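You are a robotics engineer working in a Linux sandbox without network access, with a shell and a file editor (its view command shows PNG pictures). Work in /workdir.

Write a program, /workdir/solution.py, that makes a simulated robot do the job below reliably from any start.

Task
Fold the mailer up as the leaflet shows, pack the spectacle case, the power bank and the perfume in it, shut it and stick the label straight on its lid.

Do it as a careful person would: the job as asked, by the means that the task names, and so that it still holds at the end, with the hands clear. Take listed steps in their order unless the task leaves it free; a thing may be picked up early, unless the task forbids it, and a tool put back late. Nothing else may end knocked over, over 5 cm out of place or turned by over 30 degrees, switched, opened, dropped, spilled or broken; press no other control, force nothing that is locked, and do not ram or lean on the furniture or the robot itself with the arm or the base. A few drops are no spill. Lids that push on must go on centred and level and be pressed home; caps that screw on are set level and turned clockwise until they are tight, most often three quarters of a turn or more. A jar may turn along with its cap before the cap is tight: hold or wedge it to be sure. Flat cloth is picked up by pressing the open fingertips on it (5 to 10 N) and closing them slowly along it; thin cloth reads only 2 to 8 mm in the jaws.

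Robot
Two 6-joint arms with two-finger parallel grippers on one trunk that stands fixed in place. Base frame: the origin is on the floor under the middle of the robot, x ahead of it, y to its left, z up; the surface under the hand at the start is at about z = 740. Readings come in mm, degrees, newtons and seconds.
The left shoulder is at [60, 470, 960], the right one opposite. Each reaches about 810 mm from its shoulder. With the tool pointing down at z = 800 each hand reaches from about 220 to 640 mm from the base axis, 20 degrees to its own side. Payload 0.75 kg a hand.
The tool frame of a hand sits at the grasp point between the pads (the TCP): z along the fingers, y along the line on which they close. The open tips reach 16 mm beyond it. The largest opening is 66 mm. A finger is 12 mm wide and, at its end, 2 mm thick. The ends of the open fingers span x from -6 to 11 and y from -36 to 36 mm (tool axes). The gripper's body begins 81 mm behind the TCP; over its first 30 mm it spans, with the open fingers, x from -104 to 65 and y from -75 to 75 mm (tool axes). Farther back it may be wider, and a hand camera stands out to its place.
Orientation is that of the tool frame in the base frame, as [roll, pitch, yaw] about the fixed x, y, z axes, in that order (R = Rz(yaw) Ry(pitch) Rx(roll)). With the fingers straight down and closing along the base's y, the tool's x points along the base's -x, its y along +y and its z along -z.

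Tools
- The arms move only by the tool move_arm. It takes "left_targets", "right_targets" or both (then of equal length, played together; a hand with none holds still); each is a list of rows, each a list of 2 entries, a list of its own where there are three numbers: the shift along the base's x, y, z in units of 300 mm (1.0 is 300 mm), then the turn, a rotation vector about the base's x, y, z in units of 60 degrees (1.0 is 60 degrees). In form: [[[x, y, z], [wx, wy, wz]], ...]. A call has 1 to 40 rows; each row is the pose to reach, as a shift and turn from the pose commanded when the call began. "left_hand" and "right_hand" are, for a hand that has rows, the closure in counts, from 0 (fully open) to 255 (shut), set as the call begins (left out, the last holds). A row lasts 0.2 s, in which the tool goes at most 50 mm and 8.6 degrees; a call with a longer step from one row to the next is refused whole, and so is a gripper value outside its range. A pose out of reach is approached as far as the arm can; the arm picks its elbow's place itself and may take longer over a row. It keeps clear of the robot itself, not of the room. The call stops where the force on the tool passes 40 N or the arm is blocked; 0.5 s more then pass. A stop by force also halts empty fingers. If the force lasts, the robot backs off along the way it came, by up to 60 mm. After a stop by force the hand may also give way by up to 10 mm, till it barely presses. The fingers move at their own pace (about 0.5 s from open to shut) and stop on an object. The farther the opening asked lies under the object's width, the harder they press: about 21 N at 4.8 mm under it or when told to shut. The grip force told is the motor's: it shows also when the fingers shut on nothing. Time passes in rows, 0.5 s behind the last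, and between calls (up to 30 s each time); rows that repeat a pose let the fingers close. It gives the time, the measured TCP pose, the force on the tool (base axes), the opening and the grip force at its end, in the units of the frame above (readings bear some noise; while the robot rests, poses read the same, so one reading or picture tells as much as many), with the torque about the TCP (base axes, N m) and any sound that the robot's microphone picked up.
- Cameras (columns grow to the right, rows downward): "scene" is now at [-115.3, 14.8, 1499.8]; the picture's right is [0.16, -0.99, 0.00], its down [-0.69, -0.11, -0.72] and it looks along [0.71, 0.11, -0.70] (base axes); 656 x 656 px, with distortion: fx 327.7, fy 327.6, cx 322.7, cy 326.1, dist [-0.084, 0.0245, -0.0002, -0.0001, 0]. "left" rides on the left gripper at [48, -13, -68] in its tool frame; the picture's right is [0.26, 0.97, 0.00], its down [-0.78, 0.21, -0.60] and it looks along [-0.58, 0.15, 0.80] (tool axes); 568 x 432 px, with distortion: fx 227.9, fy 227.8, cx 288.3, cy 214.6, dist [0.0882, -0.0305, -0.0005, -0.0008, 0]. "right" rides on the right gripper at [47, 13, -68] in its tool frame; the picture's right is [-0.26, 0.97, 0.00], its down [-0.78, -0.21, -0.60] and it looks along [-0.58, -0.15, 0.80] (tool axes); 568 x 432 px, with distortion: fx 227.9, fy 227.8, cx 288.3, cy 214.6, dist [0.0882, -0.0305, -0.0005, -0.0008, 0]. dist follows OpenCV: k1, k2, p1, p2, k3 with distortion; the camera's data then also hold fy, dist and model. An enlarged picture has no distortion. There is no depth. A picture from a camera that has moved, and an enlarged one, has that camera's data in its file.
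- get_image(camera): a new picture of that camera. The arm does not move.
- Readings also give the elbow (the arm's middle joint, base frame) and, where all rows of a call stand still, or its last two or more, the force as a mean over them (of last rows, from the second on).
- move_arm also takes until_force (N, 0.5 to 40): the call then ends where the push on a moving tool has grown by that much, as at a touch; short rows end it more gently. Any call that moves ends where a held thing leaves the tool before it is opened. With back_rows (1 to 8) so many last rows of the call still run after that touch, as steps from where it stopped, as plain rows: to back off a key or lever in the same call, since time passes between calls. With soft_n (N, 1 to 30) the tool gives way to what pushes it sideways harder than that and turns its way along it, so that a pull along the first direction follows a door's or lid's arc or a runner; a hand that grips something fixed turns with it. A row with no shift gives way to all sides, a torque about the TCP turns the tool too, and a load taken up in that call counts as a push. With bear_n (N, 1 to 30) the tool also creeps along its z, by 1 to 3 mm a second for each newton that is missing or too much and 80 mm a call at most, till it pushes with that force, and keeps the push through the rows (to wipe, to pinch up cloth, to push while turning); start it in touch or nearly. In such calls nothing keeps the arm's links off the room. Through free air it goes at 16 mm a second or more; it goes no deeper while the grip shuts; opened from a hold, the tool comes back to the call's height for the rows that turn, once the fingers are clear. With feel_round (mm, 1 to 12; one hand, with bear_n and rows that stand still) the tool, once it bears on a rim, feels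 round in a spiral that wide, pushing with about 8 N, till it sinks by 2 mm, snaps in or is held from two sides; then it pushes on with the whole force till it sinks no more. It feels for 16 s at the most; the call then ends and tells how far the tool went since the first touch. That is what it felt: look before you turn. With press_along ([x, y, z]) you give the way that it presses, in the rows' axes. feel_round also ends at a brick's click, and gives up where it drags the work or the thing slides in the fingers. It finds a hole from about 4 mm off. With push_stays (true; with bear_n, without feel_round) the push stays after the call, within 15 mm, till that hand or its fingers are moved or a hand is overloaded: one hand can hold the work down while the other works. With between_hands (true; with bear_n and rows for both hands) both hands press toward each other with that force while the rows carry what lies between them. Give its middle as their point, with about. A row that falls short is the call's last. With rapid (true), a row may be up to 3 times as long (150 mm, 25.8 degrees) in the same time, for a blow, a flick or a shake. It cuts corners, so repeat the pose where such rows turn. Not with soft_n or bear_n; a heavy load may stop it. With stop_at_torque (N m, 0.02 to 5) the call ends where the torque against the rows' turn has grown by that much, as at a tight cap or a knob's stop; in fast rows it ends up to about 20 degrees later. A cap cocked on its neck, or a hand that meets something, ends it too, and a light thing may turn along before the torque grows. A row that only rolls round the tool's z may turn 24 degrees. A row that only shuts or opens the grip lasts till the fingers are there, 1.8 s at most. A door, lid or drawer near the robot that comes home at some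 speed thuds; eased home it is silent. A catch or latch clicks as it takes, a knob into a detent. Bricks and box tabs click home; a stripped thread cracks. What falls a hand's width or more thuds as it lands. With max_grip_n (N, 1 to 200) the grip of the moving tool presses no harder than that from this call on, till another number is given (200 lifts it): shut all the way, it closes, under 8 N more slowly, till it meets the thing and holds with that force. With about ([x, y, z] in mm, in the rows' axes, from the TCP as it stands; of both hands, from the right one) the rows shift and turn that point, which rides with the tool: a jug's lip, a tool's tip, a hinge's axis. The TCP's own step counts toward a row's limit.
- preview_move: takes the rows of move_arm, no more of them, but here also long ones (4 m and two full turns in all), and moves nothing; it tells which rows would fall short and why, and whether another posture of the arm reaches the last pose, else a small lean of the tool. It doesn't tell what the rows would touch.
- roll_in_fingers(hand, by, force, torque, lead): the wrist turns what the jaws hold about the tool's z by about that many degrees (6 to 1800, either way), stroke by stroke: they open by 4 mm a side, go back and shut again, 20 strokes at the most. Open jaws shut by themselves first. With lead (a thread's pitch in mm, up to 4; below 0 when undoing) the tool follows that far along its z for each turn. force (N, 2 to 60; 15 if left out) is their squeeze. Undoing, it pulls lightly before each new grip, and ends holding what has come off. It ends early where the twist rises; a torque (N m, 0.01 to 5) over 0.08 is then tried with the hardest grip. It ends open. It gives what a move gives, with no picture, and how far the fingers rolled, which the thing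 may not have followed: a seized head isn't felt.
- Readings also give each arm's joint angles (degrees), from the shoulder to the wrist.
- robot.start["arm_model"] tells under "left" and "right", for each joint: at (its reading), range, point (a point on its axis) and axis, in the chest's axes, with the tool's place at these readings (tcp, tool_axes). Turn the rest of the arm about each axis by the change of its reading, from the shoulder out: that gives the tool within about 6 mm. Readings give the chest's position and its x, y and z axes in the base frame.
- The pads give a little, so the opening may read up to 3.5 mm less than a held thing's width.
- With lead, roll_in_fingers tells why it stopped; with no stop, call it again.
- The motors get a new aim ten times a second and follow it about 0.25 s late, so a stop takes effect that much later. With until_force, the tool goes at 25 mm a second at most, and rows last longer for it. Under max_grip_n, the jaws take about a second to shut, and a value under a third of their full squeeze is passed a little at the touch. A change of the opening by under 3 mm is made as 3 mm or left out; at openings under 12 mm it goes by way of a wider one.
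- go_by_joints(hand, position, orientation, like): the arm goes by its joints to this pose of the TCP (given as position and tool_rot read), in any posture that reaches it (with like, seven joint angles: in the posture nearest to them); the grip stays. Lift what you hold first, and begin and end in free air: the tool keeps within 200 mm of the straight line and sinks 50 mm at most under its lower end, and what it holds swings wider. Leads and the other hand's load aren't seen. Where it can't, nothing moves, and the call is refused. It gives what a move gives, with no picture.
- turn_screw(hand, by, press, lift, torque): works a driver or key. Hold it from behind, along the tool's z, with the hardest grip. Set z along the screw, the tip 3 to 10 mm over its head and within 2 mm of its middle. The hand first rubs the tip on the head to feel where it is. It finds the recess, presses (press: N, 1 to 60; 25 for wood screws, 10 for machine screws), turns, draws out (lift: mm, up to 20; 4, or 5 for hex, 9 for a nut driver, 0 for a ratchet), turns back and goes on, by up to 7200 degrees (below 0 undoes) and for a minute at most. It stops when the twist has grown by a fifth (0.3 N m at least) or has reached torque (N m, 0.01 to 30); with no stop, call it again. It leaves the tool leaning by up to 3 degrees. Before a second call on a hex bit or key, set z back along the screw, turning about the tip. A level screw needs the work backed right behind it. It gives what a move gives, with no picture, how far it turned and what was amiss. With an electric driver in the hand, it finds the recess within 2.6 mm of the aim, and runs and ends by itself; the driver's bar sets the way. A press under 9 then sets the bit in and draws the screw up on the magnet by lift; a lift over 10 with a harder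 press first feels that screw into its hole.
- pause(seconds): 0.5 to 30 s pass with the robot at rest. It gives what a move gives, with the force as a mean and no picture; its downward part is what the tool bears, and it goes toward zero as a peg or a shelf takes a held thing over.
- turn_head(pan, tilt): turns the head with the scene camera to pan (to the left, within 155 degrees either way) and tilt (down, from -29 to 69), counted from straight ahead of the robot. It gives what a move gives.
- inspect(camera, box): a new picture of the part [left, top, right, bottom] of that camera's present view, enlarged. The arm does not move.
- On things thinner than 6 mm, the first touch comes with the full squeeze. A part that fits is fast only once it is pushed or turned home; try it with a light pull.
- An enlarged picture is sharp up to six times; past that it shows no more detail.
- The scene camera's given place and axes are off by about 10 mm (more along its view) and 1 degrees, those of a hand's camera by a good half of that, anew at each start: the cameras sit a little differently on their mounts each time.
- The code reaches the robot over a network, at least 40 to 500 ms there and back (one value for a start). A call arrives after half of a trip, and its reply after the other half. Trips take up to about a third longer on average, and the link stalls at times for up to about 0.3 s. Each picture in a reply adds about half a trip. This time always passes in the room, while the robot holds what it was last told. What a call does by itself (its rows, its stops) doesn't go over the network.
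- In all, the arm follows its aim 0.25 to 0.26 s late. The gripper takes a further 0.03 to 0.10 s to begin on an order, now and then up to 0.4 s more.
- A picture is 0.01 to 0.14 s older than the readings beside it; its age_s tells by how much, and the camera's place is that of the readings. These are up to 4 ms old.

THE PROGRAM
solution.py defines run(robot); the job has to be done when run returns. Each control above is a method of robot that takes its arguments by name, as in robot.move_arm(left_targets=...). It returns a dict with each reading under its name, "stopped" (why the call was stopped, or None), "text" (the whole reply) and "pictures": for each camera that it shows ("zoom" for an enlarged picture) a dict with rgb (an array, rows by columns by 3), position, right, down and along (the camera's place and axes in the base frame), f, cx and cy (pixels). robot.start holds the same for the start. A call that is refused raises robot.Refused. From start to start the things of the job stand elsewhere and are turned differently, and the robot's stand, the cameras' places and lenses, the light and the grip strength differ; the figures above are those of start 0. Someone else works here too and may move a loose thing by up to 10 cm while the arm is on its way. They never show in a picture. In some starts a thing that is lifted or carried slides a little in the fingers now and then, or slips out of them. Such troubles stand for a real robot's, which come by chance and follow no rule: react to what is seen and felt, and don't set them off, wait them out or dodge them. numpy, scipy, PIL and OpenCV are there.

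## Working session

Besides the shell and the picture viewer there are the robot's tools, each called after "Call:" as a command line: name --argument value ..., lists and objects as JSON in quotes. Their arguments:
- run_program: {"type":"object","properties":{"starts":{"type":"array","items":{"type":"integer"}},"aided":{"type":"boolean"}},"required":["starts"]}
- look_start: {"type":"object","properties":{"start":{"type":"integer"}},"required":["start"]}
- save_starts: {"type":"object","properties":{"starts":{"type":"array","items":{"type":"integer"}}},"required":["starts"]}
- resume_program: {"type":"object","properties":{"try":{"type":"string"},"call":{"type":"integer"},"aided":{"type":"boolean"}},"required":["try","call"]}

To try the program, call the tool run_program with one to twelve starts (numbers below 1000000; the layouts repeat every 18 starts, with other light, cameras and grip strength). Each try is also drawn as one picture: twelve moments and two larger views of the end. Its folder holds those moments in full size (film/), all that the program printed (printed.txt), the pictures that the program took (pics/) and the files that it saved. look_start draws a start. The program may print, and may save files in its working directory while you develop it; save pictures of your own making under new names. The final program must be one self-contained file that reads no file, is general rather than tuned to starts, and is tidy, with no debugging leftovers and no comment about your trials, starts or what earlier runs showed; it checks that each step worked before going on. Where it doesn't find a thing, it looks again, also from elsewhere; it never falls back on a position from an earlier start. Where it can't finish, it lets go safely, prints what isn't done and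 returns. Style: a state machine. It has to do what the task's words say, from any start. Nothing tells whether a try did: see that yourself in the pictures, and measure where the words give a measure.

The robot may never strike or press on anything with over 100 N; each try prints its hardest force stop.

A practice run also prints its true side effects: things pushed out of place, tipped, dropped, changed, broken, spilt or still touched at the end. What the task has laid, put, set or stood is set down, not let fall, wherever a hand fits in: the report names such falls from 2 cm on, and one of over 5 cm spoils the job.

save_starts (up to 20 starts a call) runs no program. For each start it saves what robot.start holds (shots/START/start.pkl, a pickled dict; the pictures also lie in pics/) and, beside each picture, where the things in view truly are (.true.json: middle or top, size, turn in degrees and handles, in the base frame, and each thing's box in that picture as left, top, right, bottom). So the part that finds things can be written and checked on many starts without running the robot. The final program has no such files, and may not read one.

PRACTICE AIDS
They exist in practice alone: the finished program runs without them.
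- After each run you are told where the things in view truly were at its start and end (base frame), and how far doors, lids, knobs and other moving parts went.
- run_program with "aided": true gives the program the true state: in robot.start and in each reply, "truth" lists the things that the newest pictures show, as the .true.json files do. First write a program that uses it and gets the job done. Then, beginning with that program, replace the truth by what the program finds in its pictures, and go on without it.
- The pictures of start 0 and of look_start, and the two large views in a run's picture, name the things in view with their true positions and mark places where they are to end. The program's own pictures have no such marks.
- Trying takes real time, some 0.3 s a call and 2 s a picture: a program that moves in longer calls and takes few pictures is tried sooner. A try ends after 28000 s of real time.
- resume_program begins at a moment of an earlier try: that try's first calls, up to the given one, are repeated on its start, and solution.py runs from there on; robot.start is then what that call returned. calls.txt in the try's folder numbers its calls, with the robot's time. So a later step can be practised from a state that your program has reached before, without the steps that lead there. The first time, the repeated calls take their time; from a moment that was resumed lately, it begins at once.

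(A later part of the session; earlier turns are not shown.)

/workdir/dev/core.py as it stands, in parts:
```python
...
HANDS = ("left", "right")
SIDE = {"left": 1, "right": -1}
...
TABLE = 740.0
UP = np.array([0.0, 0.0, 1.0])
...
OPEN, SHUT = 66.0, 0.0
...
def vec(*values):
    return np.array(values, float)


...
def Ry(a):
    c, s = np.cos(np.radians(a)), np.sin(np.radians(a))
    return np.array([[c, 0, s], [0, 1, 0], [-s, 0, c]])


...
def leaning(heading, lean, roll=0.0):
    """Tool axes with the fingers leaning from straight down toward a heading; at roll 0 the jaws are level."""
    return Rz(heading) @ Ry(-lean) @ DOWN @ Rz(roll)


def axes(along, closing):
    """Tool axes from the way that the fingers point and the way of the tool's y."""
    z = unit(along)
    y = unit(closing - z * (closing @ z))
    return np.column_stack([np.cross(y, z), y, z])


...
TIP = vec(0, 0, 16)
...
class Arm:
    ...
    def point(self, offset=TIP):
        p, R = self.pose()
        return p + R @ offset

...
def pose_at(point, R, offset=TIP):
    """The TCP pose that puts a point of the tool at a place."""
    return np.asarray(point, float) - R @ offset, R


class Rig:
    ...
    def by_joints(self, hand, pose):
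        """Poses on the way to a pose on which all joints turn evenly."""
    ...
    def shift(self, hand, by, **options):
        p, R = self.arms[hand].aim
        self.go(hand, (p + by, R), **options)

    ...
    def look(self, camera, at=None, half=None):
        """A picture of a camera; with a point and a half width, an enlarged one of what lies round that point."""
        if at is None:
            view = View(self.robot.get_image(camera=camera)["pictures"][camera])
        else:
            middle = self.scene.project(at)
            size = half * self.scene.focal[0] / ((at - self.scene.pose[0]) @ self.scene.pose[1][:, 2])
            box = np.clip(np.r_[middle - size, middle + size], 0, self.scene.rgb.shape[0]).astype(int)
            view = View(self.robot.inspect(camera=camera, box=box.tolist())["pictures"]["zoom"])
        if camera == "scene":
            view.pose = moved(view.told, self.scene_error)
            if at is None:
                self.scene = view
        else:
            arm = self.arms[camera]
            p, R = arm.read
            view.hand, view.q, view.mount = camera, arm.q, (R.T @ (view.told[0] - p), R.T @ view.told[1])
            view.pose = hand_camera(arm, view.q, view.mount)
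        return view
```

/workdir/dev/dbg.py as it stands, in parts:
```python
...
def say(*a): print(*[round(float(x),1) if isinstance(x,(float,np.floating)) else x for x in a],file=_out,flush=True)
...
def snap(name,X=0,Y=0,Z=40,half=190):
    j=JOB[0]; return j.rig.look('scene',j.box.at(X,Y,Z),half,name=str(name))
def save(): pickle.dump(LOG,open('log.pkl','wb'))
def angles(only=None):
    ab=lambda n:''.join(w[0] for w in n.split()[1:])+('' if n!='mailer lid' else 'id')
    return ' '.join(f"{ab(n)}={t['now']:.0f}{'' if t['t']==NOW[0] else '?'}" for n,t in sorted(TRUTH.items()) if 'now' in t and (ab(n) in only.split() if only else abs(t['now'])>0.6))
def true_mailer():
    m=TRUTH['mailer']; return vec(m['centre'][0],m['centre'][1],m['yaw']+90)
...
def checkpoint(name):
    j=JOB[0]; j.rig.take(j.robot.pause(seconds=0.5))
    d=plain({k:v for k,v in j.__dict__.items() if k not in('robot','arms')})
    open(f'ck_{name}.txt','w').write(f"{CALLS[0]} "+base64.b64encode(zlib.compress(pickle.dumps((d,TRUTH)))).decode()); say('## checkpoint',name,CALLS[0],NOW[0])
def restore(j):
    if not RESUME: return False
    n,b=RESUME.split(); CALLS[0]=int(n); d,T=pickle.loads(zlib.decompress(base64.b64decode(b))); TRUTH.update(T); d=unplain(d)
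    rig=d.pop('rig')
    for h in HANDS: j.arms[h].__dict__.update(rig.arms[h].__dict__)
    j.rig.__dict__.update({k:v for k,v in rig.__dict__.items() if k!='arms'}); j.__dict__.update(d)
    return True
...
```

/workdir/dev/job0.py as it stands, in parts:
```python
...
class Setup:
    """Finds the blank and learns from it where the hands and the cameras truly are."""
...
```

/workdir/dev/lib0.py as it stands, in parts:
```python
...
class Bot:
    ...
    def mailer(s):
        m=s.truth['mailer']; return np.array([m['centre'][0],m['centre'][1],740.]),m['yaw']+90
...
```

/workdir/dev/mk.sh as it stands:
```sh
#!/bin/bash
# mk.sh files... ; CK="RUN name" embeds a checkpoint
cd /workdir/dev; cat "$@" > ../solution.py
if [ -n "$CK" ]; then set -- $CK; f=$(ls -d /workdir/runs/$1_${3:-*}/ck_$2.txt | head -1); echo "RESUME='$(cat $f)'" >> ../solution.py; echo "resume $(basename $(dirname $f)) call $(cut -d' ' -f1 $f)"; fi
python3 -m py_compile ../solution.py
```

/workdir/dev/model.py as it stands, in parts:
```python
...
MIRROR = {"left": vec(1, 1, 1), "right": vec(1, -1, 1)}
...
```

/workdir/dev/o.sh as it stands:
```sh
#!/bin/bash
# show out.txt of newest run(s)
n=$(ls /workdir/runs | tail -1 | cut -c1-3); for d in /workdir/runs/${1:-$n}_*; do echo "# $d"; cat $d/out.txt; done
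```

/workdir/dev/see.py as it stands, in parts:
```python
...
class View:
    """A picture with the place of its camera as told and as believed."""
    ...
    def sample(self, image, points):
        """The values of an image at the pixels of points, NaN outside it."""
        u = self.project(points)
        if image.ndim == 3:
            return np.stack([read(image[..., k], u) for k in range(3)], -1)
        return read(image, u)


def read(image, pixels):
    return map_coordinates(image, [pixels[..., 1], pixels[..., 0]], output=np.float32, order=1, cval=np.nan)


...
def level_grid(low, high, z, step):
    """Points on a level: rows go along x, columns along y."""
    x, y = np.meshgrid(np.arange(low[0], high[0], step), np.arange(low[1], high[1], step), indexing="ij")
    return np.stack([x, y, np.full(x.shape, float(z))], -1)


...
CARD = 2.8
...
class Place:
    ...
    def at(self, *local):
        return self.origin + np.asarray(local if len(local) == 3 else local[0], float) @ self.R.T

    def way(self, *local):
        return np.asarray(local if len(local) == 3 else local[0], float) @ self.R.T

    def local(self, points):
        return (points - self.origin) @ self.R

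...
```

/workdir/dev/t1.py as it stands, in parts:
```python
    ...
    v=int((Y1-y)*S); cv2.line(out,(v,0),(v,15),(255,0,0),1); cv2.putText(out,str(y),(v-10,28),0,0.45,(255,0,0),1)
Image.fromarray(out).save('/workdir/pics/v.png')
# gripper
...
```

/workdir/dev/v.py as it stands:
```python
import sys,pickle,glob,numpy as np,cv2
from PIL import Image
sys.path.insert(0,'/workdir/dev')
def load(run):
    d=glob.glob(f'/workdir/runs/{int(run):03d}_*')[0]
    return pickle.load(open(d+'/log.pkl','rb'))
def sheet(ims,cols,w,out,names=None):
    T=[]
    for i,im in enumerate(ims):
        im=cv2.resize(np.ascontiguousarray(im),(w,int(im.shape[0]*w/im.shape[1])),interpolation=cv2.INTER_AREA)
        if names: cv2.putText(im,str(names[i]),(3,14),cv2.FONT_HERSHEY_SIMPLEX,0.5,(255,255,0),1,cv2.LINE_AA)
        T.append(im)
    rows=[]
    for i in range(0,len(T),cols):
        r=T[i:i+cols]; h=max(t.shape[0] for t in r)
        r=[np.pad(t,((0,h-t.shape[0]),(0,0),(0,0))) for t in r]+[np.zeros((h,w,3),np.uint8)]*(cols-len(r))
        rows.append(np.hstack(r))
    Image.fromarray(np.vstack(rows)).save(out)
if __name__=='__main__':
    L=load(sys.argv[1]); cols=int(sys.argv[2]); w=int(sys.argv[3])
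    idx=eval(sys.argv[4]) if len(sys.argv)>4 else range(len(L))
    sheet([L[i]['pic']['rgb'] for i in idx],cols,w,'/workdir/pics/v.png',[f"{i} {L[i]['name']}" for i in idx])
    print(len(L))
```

View /workdir/pics/leaf.png

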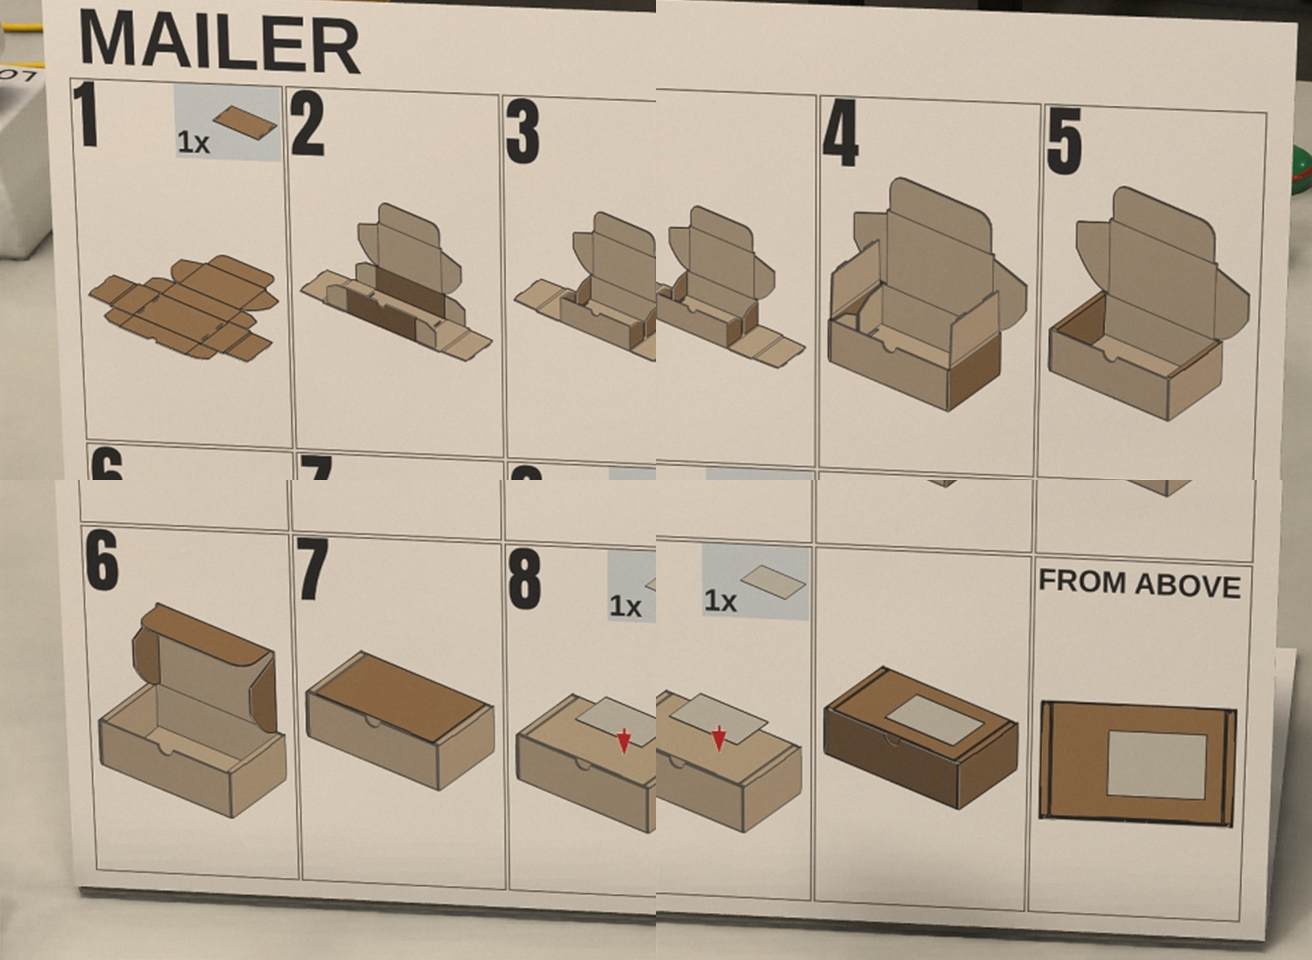

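```bash
cd /workdir; python3 - <<'E'
import json,glob
for s in range(18):
    d=json.load(open(glob.glob(f'shots/{s}/pics/*scene*.true.json')[0]))
    d=d if isinstance(d,list) else d.get('things',d)
    T={x['name']:x for x in d}
    f=lambda n:(tuple(int(v) for v in T[n]['centre'][:2])+(int(T[n]['yaw']),)) if n in T else None
    m=f('mailer'); print(s,(m[0],m[1],m[2]+90),f('spectacle case'),f('power bank'),f('perfume'),f('label'),[ (n,T[n].get('top')) for n in T if 'goal' in n or 'label' in n and n!='label'])
E
ls -la pics; cat parts.py | head -30
```

```text
0 (344, 144, 5) (397, 483, -3) (583, 444, -13) (444, 587, 47) (390, -274, -107) []
1 (346, 21, -35) (302, 358, -120) (488, 332, 152) (339, 470, -4) (459, -283, -114) []
2 (344, 54, -32) (277, 335, 34) (510, 309, -66) (420, 437, -8) (381, -315, -85) []
3 (309, -7, -6) (217, 361, -99) (442, 404, -12) (319, 371, -9) (383, -374, -81) []
4 (301, 92, -33) (262, 385, -46) (494, 305, 157) (409, 396, 144) (434, -290, -127) []
5 (298, 5, 22) (339, 521, 92) (429, 335, 102) (271, 335, -89) (349, -355, -51) []
6 (369, 126, 19) (462, 477, -73) (581, 508, 36) (414, 356, 7) (566, -286, -59) []
7 (281, 89, -12) (409, 370, 28) (546, 279, -176) (550, 370, -109) (240, -293, -127) []
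8 (331, 29, 5) (365, 404, -94) (522, 293, -154) (411, 292, -17) (397, -391, -86) []
9 (306, 65, 21) (258, 424, 137) (503, 293, -141) (396, 396, -116) (423, -341, -122) []
10 (291, 51, 27) (265, 437, -57) (524, 357, 55) (383, 372, -74) (314, -356, -76) []
11 (349, 44, -14) (306, 334, -75) (323, 476, -71) (502, 343, 135) (390, -415, -93) []
12 (276, -5, -21) (269, 399, 73) (377, 296, -68) (478, 317, 19) (338, -317, -95) []
13 (326, -34, 18) (337, 348, 132) (473, 287, -10) (461, 374, 42) (500, -374, -80) []
14 (314, 44, 0) (255, 351, 158) (389, 314, -65) (465, 435, 62) (266, -387, -79) []
15 (329, -27, -24) (297, 434, -55) (483, 304, -77) (530, 454, 145) (422, -345, -92) []
16 (349, 13, 24) (306, 339, 79) (329, 466, -4) (436, 431, 30) (488, -305, -113) []
17 (318, -25, -18) (269, 387, 93) (475, 303, -125) (416, 458, -27) (471, -312, -54) []
total 15992
drwxr-xr-x 2 agent agent    4096 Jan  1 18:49 .
drwxr-xr-x 8 agent agent    4096 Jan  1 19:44 ..
-rw-r--r-- 1 agent agent 3417700 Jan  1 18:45 all0.png
-rw-r--r-- 1 agent agent 3561677 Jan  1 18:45 all1.png
-rw-r--r-- 1 agent agent 3663714 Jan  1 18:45 all2.png
-rw-r--r-- 1 agent agent 1521778 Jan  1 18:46 leaf.png
-rw-r--r-- 1 agent agent 1532169 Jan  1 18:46 oth.png
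-rw-r--r-- 1 agent agent 1439795 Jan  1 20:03 v.png
-rw-r--r-- 1 agent agent 1212525 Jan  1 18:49 v2.png
import json,pickle,numpy as np,collections
P=collections.defaultdict(list)
for s in range(18):
    T={}
    for c in ['scene','left','right']:
        for t in json.load(open(f'shots/{s}/pics/000_{c}.true.json'))['things']:
            T[t['name']]=t
    m=T['mailer']; c=np.array(m['centre']); 
    # refine yaw
    a=np.radians(m['yaw']+90)
    R=np.array([[np.cos(a),-np.sin(a),0],[np.sin(a),np.cos(a),0],[0,0,1]])
    for n,t in T.items():
        if n.startswith('mailer ') and 'pivot' in t:
            P[n].append(np.r_[R.T@(np.array(t['centre'])-c),R.T@(np.array(t['pivot'])-c),R.T@np.array(t['axis']),R.T@(np.array(t.get('handles',[c])[0])-c),t['shut_open']])
        elif n not in('mailer','mailer inside','spectacle case','power bank','perfume','label'): print(s,t)
np.set_printoptions(precision=1,suppress=True,linewidth=200)
for n in sorted(P): print(n,len(P[n]),np.mean(P[n],0))
```

```bash
cd /workdir/dev; cat core.py see.py model.py > /tmp/lib.py; cat > t13.py <<'E'
exec(open('/tmp/lib.py').read())
import pickle
from PIL import Image
T=[]
for s in range(18):
    st=pickle.load(open(f'/workdir/shots/{s}/start.pkl','rb'))
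    v=View(st['pictures']['scene'])
    g=level_grid((150,-600),(900,750),TABLE,4.0)
    im=np.nan_to_num(v.sample(v.rgb.astype(np.float32),g)).astype(np.uint8)[::-1,::-1].copy()
    for x in (400,600,700): cv2.line(im,(0,int((900-x)/4)),(im.shape[1],int((900-x)/4)),(255,0,0) if x==600 else (0,0,255),1)
    for y in (-200,0,250): cv2.line(im,(int((750-y)/4),0),(int((750-y)/4),im.shape[0]),(0,128,0),1)
    cv2.putText(im,str(s),(3,14),0,0.5,(255,255,0),1); T.append(im)
T+= [T[0]*0]*2
Image.fromarray(np.vstack([np.hstack(T[i:i+4]) for i in range(0,20,4)])).save('/workdir/pics/v.png')
E
python3 t13.py
```

```text
(no output)
```

View /workdir/pics/v.png

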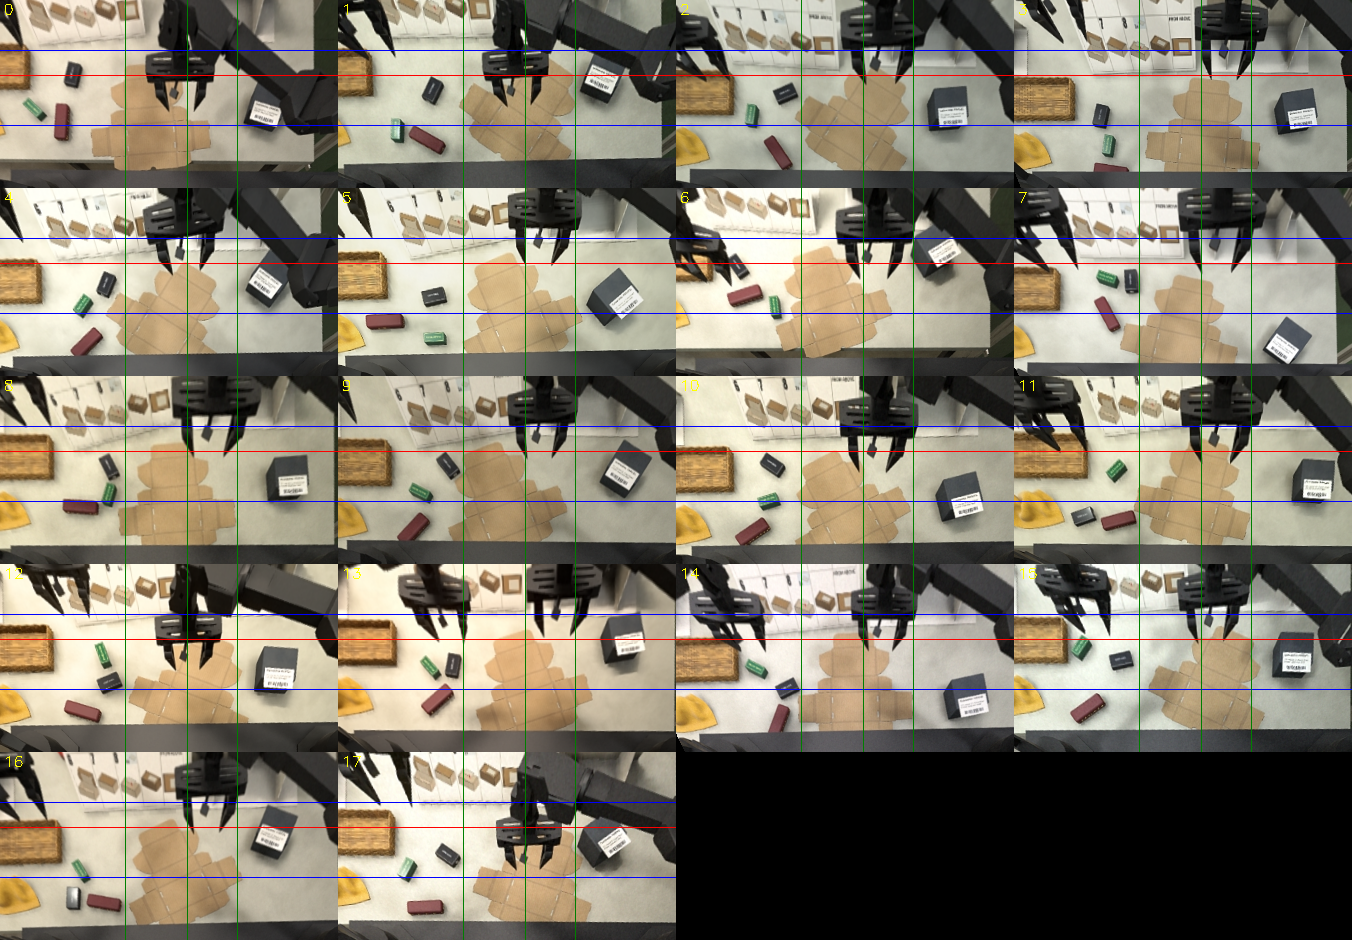

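```bash
cd /workdir/dev; cat > hand.py <<'E'


# ---------------------------------------------------------------- a hand at the mailer

FINGER = vec(0, 34, 16)     # the tip of the open gripper's working finger


class Hand:
    """A hand at work on the mailer. It is told everything in the mailer's axes, as if it were the left hand."""

    def __init__(self, job, name):
        self.job, self.name, self.rig, self.arm = job, name, job.rig, job.rig.arms[name]
        self.mirror = MIRROR[name]

    def pose(self, point, R, offset=TIP):
        m, box = self.mirror, self.job.box
        return pose_at(box.at(m * point), box.R @ (m[:, None] * R * m), m * offset)

    def where(self, offset=TIP):
        return self.mirror * self.job.box.local(self.arm.point(self.mirror * offset))

    def go(self, *stops, offset=TIP, push=(0, 0, 0), **options):
        """Leads a point of the tool through stops, each a place and the tool's axes."""
        self.rig.go(self.name, *[self.pose(*stop, offset) for stop in stops], pivot=self.mirror * offset,
                    push=self.job.box.way(self.mirror * push), **options)

    def travel(self, *stops, offset=TIP, **options):
        """Goes by the joints to the first stop and straight on through the others."""
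        poses = [self.pose(*stop, offset) for stop in stops]
        self.rig.go(self.name, *self.rig.by_joints(self.name, poses[0]), *poses[1:], **options)

    def settle(self, offset=TIP):
        self.rig.settle(self.name, self.mirror * offset)

    def rise(self, height, **options):
        self.arm.trim = np.zeros(3)
        self.rig.shift(self.name, UP * max(0.0, TABLE + height - self.arm.aim[0][2]), **options)

    def hold(self, x, y, R, z=CARD + 1, force=12.0):
        """Presses the shut fingertips on the card."""
        self.travel(((x, y, z + 70), R), ((x, y, z + 7), R), grip=SHUT)
        self.go(((x, y, z), R), step=4)
        self.go(((x, y, z), R), push=(0, 0, -force))

    def let_go(self, height=90.0):
        self.rig.shift(self.name, UP * 6, step=6)
        self.rise(height)


def arc(crease, way, angle, radius, behind=0.0):
    """A point on a panel that is folded about a crease in the base, or this far behind its middle plane."""
    out = vec(*way, 0)
    s, c = np.sin(np.radians(angle)), np.cos(np.radians(angle))
    return out * (crease + radius * c + behind * s) + UP * (CARD / 2 + radius * s - behind * c)
E
cat > e13.py <<'E'
def st(tag,h,off=TIP,names=None,at=(60,0,60,230)):
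    j=JOB[0]; snap(tag,*at); say(tag,h.where(off),'F',h.mirror*(j.box.R.T@h.arm.force),angles(names),true_mailer())
@guarded
def run(robot):
    j=JOB[0]=Setup(robot); rig=j.rig; restore(j)
    W,H=[Hand(j,n) for n in (HANDS if j.box.angle<=8 else HANDS[::-1])]
    say(W.name,j.box.origin,j.box.angle,true_mailer())
    H.hold(-20,-50,leaning(-70,35,-90)); st('hold',H)
    R=lambda l,s: Ry(l)@leaning(-90,s)
    Y=110; X=119.6
    W.travel(((X+5,Y,70),R(15,0)),((X+5,Y,10),R(15,0)),offset=FINGER,grip=OPEN); W.settle(FINGER)
    W.go(((X+5,Y,1.5),R(15,0)),offset=FINGER,push=(0,0,-2),step=3); z=W.where(FINGER)[2]; st('land',W,FINGER,at=(120,Y*SIDE[W.name],0,80))
    W.go(((X+2,Y,z),R(15,0)),offset=FINGER,push=(-6,0,-3),step=3); st('in',W,FINGER,at=(120,Y*SIDE[W.name],0,80))
    P=lambda t: arc(59,(1,0),t,62.6)+vec(0,Y,z-1.4)
    for t0,t1 in ((0,15),(15,30),(30,45),(45,60)):
        tm=np.radians(t1)
        W.go(*[(P(t),R(15-t*0.5,0)) for t in np.linspace(t0,t1,3)[1:]],offset=FINGER,push=(-6*np.cos(tm),0,-5*np.sin(tm)),step=4); st(t1,W,FINGER)
    checkpoint('a')
    W.go((P(60)+vec(6,30,0),R(-15,10)),(P(60)+vec(6,90,0),R(-15,10)),offset=FINGER,step=10); W.rise(150); st('free',W,FINGER)
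E
CK="013 cal start8" ./mk.sh core.py see.py model.py hand.py job0.py dbg.py e13.py
```

```text
resume 013_start8 call 43
```

Call:
resume_program --try "013_start8" --call 43 --aided true

```text
start 8: the program ran to its end; ended at 123 s after 24 calls; force stops 0; side effects: lp box is still touched; picture: runs/020_start8/film.png
truly, at the start (base frame, mm): mailer middle [331.0, 29.0, 741.0], turned -85.0 degrees; spectacle case middle [365.0, 404.0, 753.0], turned -94.0 degrees; mailer inside top [335.0, 29.0, 743.0], turned -85.0 degrees; power bank middle [522.0, 293.0, 750.0], turned -154.0 degrees; perfume middle [411.0, 292.0, 753.0], turned -17.0 degrees; label middle [397.0, -391.0, 815.0], turned -86.0 degrees; mailer left inner wall middle [315.0, 227.0, 741.0], turned to 0.0 degrees (shut 90.0, open 0.0); mailer right front ear middle [251.0, -99.0, 741.0], turned to -0.0 degrees (shut 90.0, open 0.0); mailer right outer wall middle [341.0, -101.0, 741.0], turned to -0.0 degrees (shut 90.0, open 0.0); mailer left wall top middle [318.0, 193.0, 741.0], turned to 0.0 degrees (shut 90.0, open 0.0); mailer front wall middle [241.0, 21.0, 741.0], turned to 0.0 degrees (shut 90.0, open 0.0); mailer left back ear middle [410.0, 156.0, 741.0], turned to 0.0 degrees (shut 90.0, open 0.0); mailer right wall top middle [343.0, -136.0, 741.0], turned to 0.0 degrees (shut 90.0, open 0.0); mailer left lid wing middle [501.0, 153.0, 741.0], turned to 0.0 degrees (shut 90.0, open 0.0); mailer right inner wall middle [346.0, -170.0, 741.0], turned to 0.0 degrees (shut 90.0, open 0.0); mailer left outer wall middle [320.0, 158.0, 741.0], turned to -0.0 degrees (shut 90.0, open 0.0)
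truly, at the end (base frame, mm): mailer middle [330.0, 30.0, 741.0], turned -85.0 degrees; spectacle case middle [365.0, 404.0, 753.0], turned -94.0 degrees; power bank middle [522.0, 293.0, 750.0], turned -154.0 degrees; perfume middle [411.0, 292.0, 753.0], turned -17.0 degrees; mailer front wall middle [240.0, 21.0, 742.0], turned to 0.0 degrees (shut 90.0, open 0.0); mailer left outer wall middle [318.0, 159.0, 742.0], turned to 0.0 degrees (shut 90.0, open 0.0); mailer left front ear middle [230.0, 142.0, 742.0], turned to 0.0 degrees (shut 90.0, open 0.0); mailer back wall middle [420.0, 38.0, 741.0], turned to -0.0 degrees (shut 90.0, open 0.0); mailer left wall top middle [315.0, 194.0, 742.0], turned to -0.0 degrees (shut 90.0, open 0.0); mailer left back ear middle [407.0, 158.0, 742.0], turned to 0.9 degrees (shut 90.0, open 0.0); mailer left inner wall middle [311.0, 228.0, 742.0], turned to -0.0 degrees (shut 90.0, open 0.0); mailer right outer wall middle [342.0, -100.0, 742.0], turned to 0.1 degrees (shut 90.0, open 0.0); mailer right front ear middle [252.0, -99.0, 742.0], turned to 0.0 degrees (shut 90.0, open 0.0); mailer right back ear middle [430.0, -83.0, 742.0], turned to 0.0 degrees (shut 90.0, open 0.0); mailer lid middle [508.0, 46.0, 742.0], turned to 0.1 degrees (shut 90.0, open 0.0); mailer left lid wing middle [499.0, 156.0, 742.0], turned to 0.0 degrees (shut 90.0, open 0.0)
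truly, parts that move: mailer left inner wall turns from 90 (shut) to 0 (open) degrees: 0 at the start, 0 to 0 on the way, -0 at the end; mailer right front ear turns from 90 (shut) to 0 (open) degrees: -0 at the start, -0 to -0 on the way, 0 at the end; mailer right outer wall turns from 90 (shut) to 0 (open) degrees: -0 at the start, -0 to 0.1 on the way, 0.1 at the end; mailer left wall top turns from 90 (shut) to 0 (open) degrees: 0 at the start, 0 to 0 on the way, -0 at the end; mailer front wall turns from 90 (shut) to 0 (open) degrees: 0 at the start, 0 to 0 on the way, 0 at the end; mailer left back ear turns from 90 (shut) to 0 (open) degrees: 0 at the start, 0 to 0.9 on the way, 0.9 at the end; mailer right wall top turns from 90 (shut) to 0 (open) degrees: 0 at the start, 0 to 0 on the way, 0 at the end; mailer left lid wing turns from 90 (shut) to 0 (open) degrees: 0 at the start, 0 to 0 on the way, 0 at the end
```

```bash
cd /workdir/dev; ./o.sh; python3 v.py $(ls ../runs | tail -1 | cut -c1-3) 4 400
```

```text
# /workdir/runs/020_start8
left [334.1  31.1 740. ] 5.3 [331.  29.   5.]
hold [-20.1 -52.3   3.9] F [-1.3  3.  15.5]  [331.  29.   4.]
land [124.3 109.7   2.1] F [-0.5  0.3  6.6]  [331.  29.   4.]
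in [121.8 110.    2.3] F [ 8.8 -2.   4.1]  [331.  29.   4.]
15 [104.4 103.6   9.6] F [ 3.2 -4.2 -1.9] lbe=1 [330.  30.   5.]
30 [100.6 106.8  24.2] F [ 3.5 -4.  -2.3] lbe=1 [330.  30.   5.]
45 [ 92.5 109.   38.3] F [ 2.6 -5.1 -2. ] lbe=1 [330.  30.   5.]
60 [ 83.2 110.6  47.5] F [ 2.8 -3.8 -1.9] lbe=1 [330.  30.   5.]
## checkpoint a 64 117.1
free [ 97.7 199.4 142.7] F [ 0.5  0.5 -1.8] lbe=1 [330.  30.   5.]
real 47 robot 122.1 calls 67
8
```

View /workdir/pics/v.png

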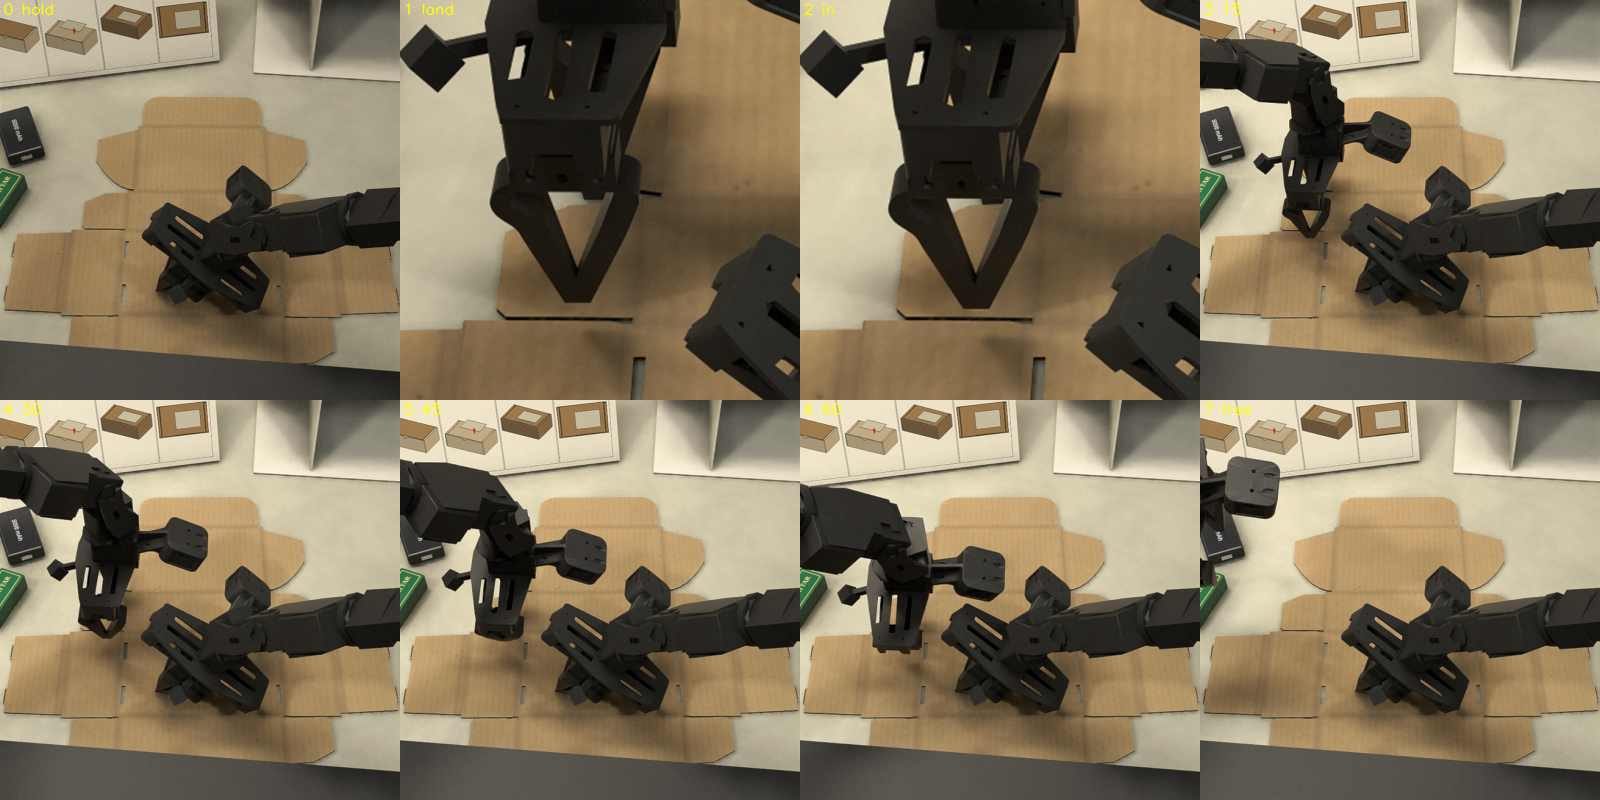

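```bash
cd /workdir/dev; cat > e13.py <<'E'
def st(tag,h,off=TIP,names=None,at=(60,0,60,230)):
    j=JOB[0]; snap(tag,*at); say(tag,h.where(off),'F',h.mirror*(j.box.R.T@h.arm.force),angles(names),true_mailer())
def cam(tag,h,off=TIP,box=(230,120,410,256)):
    j=JOB[0]; r=j.robot.inspect(camera=h.name,box=list(box)); LOG.append(dict(name=str(tag),pic=r['pictures']['zoom']))
    say(tag,h.where(off),'F',h.mirror*(j.box.R.T@h.arm.force),' '.join(f"{n[7:]}={TRUTH[n]['now']}" for n in ('mailer back wall','mailer left back ear','mailer lid') if n in TRUTH and TRUTH[n]['t']==NOW[0]),true_mailer())
@guarded
def run(robot):
    j=JOB[0]=Setup(robot); rig=j.rig; restore(j)
    W,H=[Hand(j,n) for n in (HANDS if j.box.angle<=8 else HANDS[::-1])]
    H.hold(-30,-80,leaning(-40,35,-90),force=15); st('hold',H)
    R=lambda l,s: Ry(l)@leaning(-90,s)
    Y=110; X=119.6
    W.travel(((X+5,Y,70),R(15,0)),((X+5,Y,10),R(15,0)),offset=FINGER,grip=OPEN); W.settle(FINGER)
    checkpoint('a')
    W.go(((X+5,Y,1.5),R(15,0)),offset=FINGER,push=(0,0,-2),step=3); z=W.where(FINGER)[2]; cam('land',W,FINGER,(300,110,480,246))
    W.go(((X+2,Y,z),R(15,0)),offset=FINGER,push=(-7,0,-3),step=3); cam('in',W,FINGER,(300,110,480,246))
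    P=lambda t: arc(59,(1,0),t,62.6)+vec(0,Y,z-1.4)
    for t in (0,2,4,6,8,11,14,18):
        W.go((P(t),R(15,0)),offset=FINGER,push=(-7,0,0),step=4); cam(t,W,FINGER,(300,110,480,246))
    W.rise(100)
E
CK="013 cal start8" ./mk.sh core.py see.py model.py hand.py job0.py dbg.py e13.py
```

```text
resume 013_start8 call 43
```

Call:
resume_program --try "013_start8" --call 43 --aided true

```text
start 8: the program ran to its end; ended at 124 s after 30 calls; force stops 0; side effects: lp box is still touched; picture: runs/021_start8/film.png
truly, at the start (base frame, mm): mailer middle [331.0, 29.0, 741.0], turned -85.0 degrees; spectacle case middle [365.0, 404.0, 753.0], turned -94.0 degrees; mailer inside top [335.0, 29.0, 743.0], turned -85.0 degrees; power bank middle [522.0, 293.0, 750.0], turned -154.0 degrees; perfume middle [411.0, 292.0, 753.0], turned -17.0 degrees; label middle [397.0, -391.0, 815.0], turned -86.0 degrees; mailer left inner wall middle [315.0, 227.0, 741.0], turned to 0.0 degrees (shut 90.0, open 0.0); mailer right front ear middle [251.0, -99.0, 741.0], turned to -0.0 degrees (shut 90.0, open 0.0); mailer right outer wall middle [341.0, -101.0, 741.0], turned to -0.0 degrees (shut 90.0, open 0.0); mailer left wall top middle [318.0, 193.0, 741.0], turned to 0.0 degrees (shut 90.0, open 0.0); mailer front wall middle [241.0, 21.0, 741.0], turned to 0.0 degrees (shut 90.0, open 0.0); mailer left back ear middle [410.0, 156.0, 741.0], turned to 0.0 degrees (shut 90.0, open 0.0); mailer right wall top middle [343.0, -136.0, 741.0], turned to 0.0 degrees (shut 90.0, open 0.0); mailer left lid wing middle [501.0, 153.0, 741.0], turned to 0.0 degrees (shut 90.0, open 0.0); mailer right inner wall middle [346.0, -170.0, 741.0], turned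 to 0.0 degrees (shut 90.0, open 0.0); mailer left outer wall middle [320.0, 158.0, 741.0], turned to -0.0 degrees (shut 90.0, open 0.0)
truly, at the end (base frame, mm): mailer middle [329.0, 30.0, 741.0], turned -84.0 degrees; spectacle case middle [365.0, 404.0, 753.0], turned -94.0 degrees; power bank middle [522.0, 293.0, 750.0], turned -154.0 degrees; perfume middle [411.0, 292.0, 753.0], turned -17.0 degrees; mailer left outer wall middle [317.0, 159.0, 742.0], turned to 0.0 degrees (shut 90.0, open 0.0); mailer left front ear middle [229.0, 142.0, 742.0], turned to 0.0 degrees (shut 90.0, open 0.0); mailer front wall middle [240.0, 21.0, 742.0], turned to 0.0 degrees (shut 90.0, open 0.0); mailer left back ear middle [407.0, 159.0, 742.0], turned to 0.1 degrees (shut 90.0, open 0.0); mailer left wall top middle [314.0, 194.0, 742.0], turned to -0.0 degrees (shut 90.0, open 0.0); mailer left lid wing middle [498.0, 157.0, 742.0], turned to -0.0 degrees (shut 90.0, open 0.0); mailer left inner wall middle [310.0, 228.0, 742.0], turned to -0.0 degrees (shut 90.0, open 0.0); mailer back wall middle [420.0, 39.0, 742.0], turned to 0.1 degrees (shut 90.0, open 0.0); mailer lid middle [508.0, 47.0, 742.0], turned to -0.1 degrees (shut 90.0, open 0.0); mailer right front ear middle [252.0, -99.0, 742.0], turned to 0.0 degrees (shut 90.0, open 0.0); mailer right outer wall middle [342.0, -100.0, 742.0], turned to 0.0 degrees (shut 90.0, open 0.0); mailer tuck flap middle [593.0, 55.0, 742.0], turned to 0.0 degrees (shut 90.0, open 0.0)
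truly, parts that move: mailer left inner wall turns from 90 (shut) to 0 (open) degrees: 0 at the start, 0 to 0 on the way, -0 at the end; mailer right front ear turns from 90 (shut) to 0 (open) degrees: -0 at the start, -0 to -0 on the way, 0 at the end; mailer right outer wall turns from 90 (shut) to 0 (open) degrees: -0 at the start, -0 to -0 on the way, 0 at the end; mailer left wall top turns from 90 (shut) to 0 (open) degrees: 0 at the start, 0 to 0 on the way, -0 at the end; mailer front wall turns from 90 (shut) to 0 (open) degrees: 0 at the start, 0 to 0 on the way, 0 at the end; mailer left back ear turns from 90 (shut) to 0 (open) degrees: 0 at the start, 0 to 6.6 on the way, 0.1 at the end; mailer right wall top turns from 90 (shut) to 0 (open) degrees: 0 at the start, 0 to 0 on the way, 0 at the end; mailer left lid wing turns from 90 (shut) to 0 (open) degrees: 0 at the start, 0 to 0 on the way, -0 at the end
```

```bash
cd /workdir/dev; ./o.sh; python3 v.py $(ls ../runs | tail -1 | cut -c1-3) 4 400
```

```text
# /workdir/runs/021_start8
hold [-30.5 -82.5   2.8] F [-0.9  0.5 19.3]  [331.  29.   4.]
## checkpoint a 52 104.8
land [125.8 108.3   2.1] F [-2.7  0.9  2.6] back wall=-0.0 left back ear=0.0 lid=0.0 [331.  29.   4.]
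in [120.6 108.6   2.2] F [ 8.1 -3.   2.6] back wall=-0.0 left back ear=0.0 lid=0.0 [331.  29.   4.]
0 [120.1 108.7   2.3] F [ 6.9 -0.9 -2.1] back wall=-0.0 left back ear=0.1 lid=0.0 [331.  29.   4.]
2 [119.9 108.6   2.6] F [ 8.1 -1.8 -2.4] back wall=0.1 left back ear=0.8 lid=-0.0 [331.  29.   4.]
4 [118.8 109.8   3.2] F [ 9.4 -3.4 -4. ] back wall=0.5 left back ear=1.6 lid=-0.0 [330.  29.   5.]
6 [117.7 110.9   3.7] F [10.2 -1.9 -4.3] back wall=0.9 left back ear=2.1 lid=-0.0 [330.  30.   5.]
8 [117.1 111.6   5.2] F [10.  -2.  -3.6] back wall=2.3 left back ear=2.7 lid=-0.0 [330.  30.   5.]
11 [117.  111.5   7.7] F [ 8.6 -2.4 -4.1] back wall=4.2 left back ear=4.5 lid=-0.0 [329.  30.   5.]
14 [116.8 111.6  10.6] F [ 8.6 -3.1 -4.4] back wall=6.3 left back ear=6.6 lid=-0.0 [330.  30.   6.]
18 [100.1 100.5  14.7] F [ 4.5 -4.3 -2.3] back wall=0.1 left back ear=0.1 lid=-0.1 [329.  30.   6.]
real 49 robot 124.3 calls 73
11
```

View /workdir/pics/v.png

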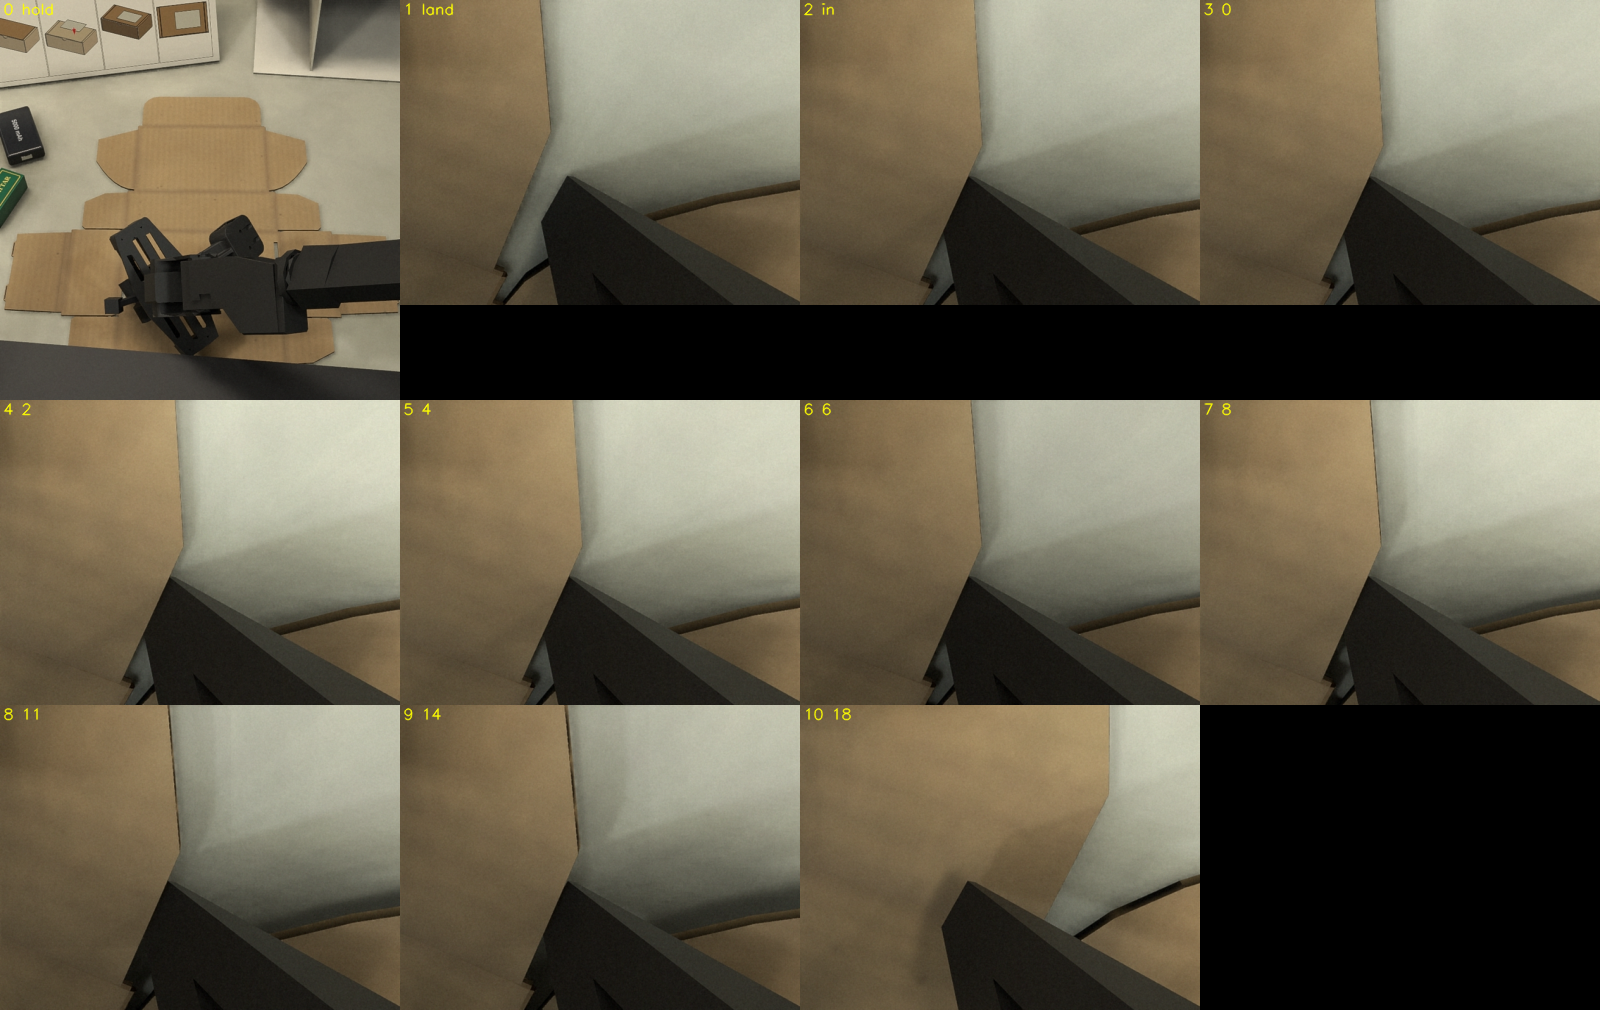

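```bash
cd /workdir/dev; ./o.sh 017; ./o.sh 018 | head -60
```

```text
# /workdir/runs/017_start8
[91.1 -7.9  4.9] [-0.1  0.  15.8]
lift [ 86.1 142.7  27.8] [-4.5  9.6  3.4] bw=-0 lbe=28 [331.  29.   5.]
free [ 87.4 163.   22.9] [ 2.8 -2.9 -2.7] bw=-0 lbe=10 [331.  29.   5.]
under [ 87.2 123.9  35.9] [ 0.3  0.8 -2.8] bw=-0 lbe=52 [331.  29.   5.]
90 [88.4 99.6 45.4] [-2.4  3.   1.5] bw=-0 lbe=84 [333.  29.   4.]
back [ 85.3 132.7  16.7] [ 1.3 -0.3  0.8] bw=-0 lbe=42 [333.  29.   4.]
110 [88.9 84.5 42.3] [-0.7  4.   1.7] bw=-0 lbe=104 [333.  29.   4.]
back [ 85.8 133.8  16.4] [ 0.6 -0.8  0.6] bw=-0 lbe=54 [333.  29.   4.]
130 [88.8 71.7 36.7] [-2.1  2.8  2.9] bw=-0 lbe=124 [333.  29.   4.]
back [ 84.5 132.8  16.7] [ 1.5 -0.1  1.4] bw=-0 lbe=65 [333.  29.   4.]
150 [89.  60.  27.1] [-3.2  2.5  2.8] bw=-0 lbe=146 [333.  29.   4.]
back [ 86.4 133.1  17.5] [ 0.8 -0.6  2.2] bw=-0 lbe=78 [333.  29.   4.]
170 [88.5 53.9 13.6] [-2.5  2.7  1.2] bw=-0 lbe=166 [333.  29.   4.]
back [ 86.1 133.4  17.1] [-1.  -0.5  1.2] bw=-0 lbe=90 [333.  29.   4.]
## checkpoint ear 85 162.1
real 111 robot 162.1 calls 85
# /workdir/runs/018_start11
cal [0.6 0.6 1.4 0.8 1.8 0.6 0.5 1.5 1.  0.7 0.8 1.2 1.2 2.4 0.5 0.4] [351.1  45.2 740. ] -14.3 [349.  44. -14.]
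## checkpoint cal 41 67.0
[90.8 -9.8  1.9] [-0.2 -0.1 10.4]
lift [ 86.2 143.   26.9] [-6.1  8.1  1.2] bw=-0 lbe=26 [349.  44. -14.]
free [ 89.3 169.   20.9] [ 6.  -1.3 -2.3] bw=-0 lbe=8 [349.  44. -14.]
under [ 88.1 128.9  35.6] [-0.   0.9 -4. ] bw=-0 lbe=47 [349.  44. -14.]
110 [89.8 89.2 43. ] [-4.5  2.6  1. ] bw=-0 lbe=99 [350.  44. -15.]
back [ 87.9 135.6  18.4] [ 0.6 -0.7  2. ] bw=-0 lbe=49 [350.  44. -15.]
182 [90.6 57.5 10. ] [-9.8  5.9  9.3] bw=-0 lbe=172 [350.  44. -15.]
back [ 88.5 136.6  17.1] [-0.6  0.2  1.6] bw=-0 lbe=91 [350.  44. -15.]
real 129 robot 112.3 calls 70
# /workdir/runs/018_start14
Traceback (most recent call last):
  File "solution.py", line 700, in run
    try: f(Spy(robot))
         ~^^^^^^^^^^^^
  File "solution.py", line 707, in run
    j=JOB[0]=Setup(robot); rig=j.rig; j.survey(); j.calibrate(); checkpoint('cal'); B=j.box; a=B.angle
                                                  ~~~~~~~~~~~^^
  File "solution.py", line 608, in calibrate
    rig.go(hand, *rig.by_joints(hand, pose), step=45, turn=8)
    ~~~~~~^^^^^^^^^^^^^^^^^^^^^^^^^^^^^^^^^^^^^^^^^^^^^^^^^^^
  File "solution.py", line 300, in go
    return self.move({hand: list(poses)}, **options)
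           ~~~~~~~~~^^^^^^^^^^^^^^^^^^^^^^^^^^^^^^^^
  File "solution.py", line 264, in move
    stopped = self.take(self.robot.move_arm(**call))["stopped"]
                        ~~~~~~~~~~~~~~~~~~~^^^^^^^^
  File "solution.py", line 651, in g
    r=f(**k); note(r)
Refused: row 1 steps farther than a row can; nothing moved

real 12 robot 12.1 calls 10
# /workdir/runs/018_start26
cal [1.1 0.9 0.5 1.3 0.9 2.5 0.5 0.3 0.8 0.7 1.  1.8 1.1 1.5 0.4 0.3] [335.5  31.1 740. ] 5.2 [331.  28.   4.]
## checkpoint cal 41 67.6
[91.1 -8.8  5.1] [-1.5 -3.1 18.5]
lift [ 87.  143.2  28.8] [-4.2  8.6  3.5] bw=-0 lbe=29 [331.  29.   5.]
free [ 89.8 164.9  23. ] [ 3.2 -2.3 -1.7] bw=-0 lbe=10 [331.  29.   5.]
under [ 90.  124.7  37. ] [ 1.5  0.3 -3.9] bw=-0 lbe=52 [331.  29.   4.]
110 [91.7 86.2 44. ] [-1.7  3.4  2.9] bw=-0 lbe=102 [334.  30.   3.]
back [ 87.3 134.9  17.9] [0.5 0.8 1.9] bw=-0 lbe=51 [334.  30.   3.]
182 [91.9 53.5  9.5] [-4.9  6.1  7.1] bw=-0 lbe=172 [334.  30.   3.]
back [ 88.1 134.5  17.7] [0.  0.3 2. ] bw=-0 lbe=91 [334.  30.   3.]
real 133 robot 114.2 calls 70
# /workdir/runs/018_start3
Traceback (most recent call last):
  File "solution.py", line 700, in run
    try: f(Spy(robot))
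         ~^^^^^^^^^^^^
  File "solution.py", line 707, in run
    j=JOB[0]=Setup(robot); rig=j.rig; j.survey(); j.calibrate(); checkpoint('cal'); B=j.box; a=B.angle
                                                  ~~~~~~~~~~~^^
  File "solution.py", line 623, in calibrate
```

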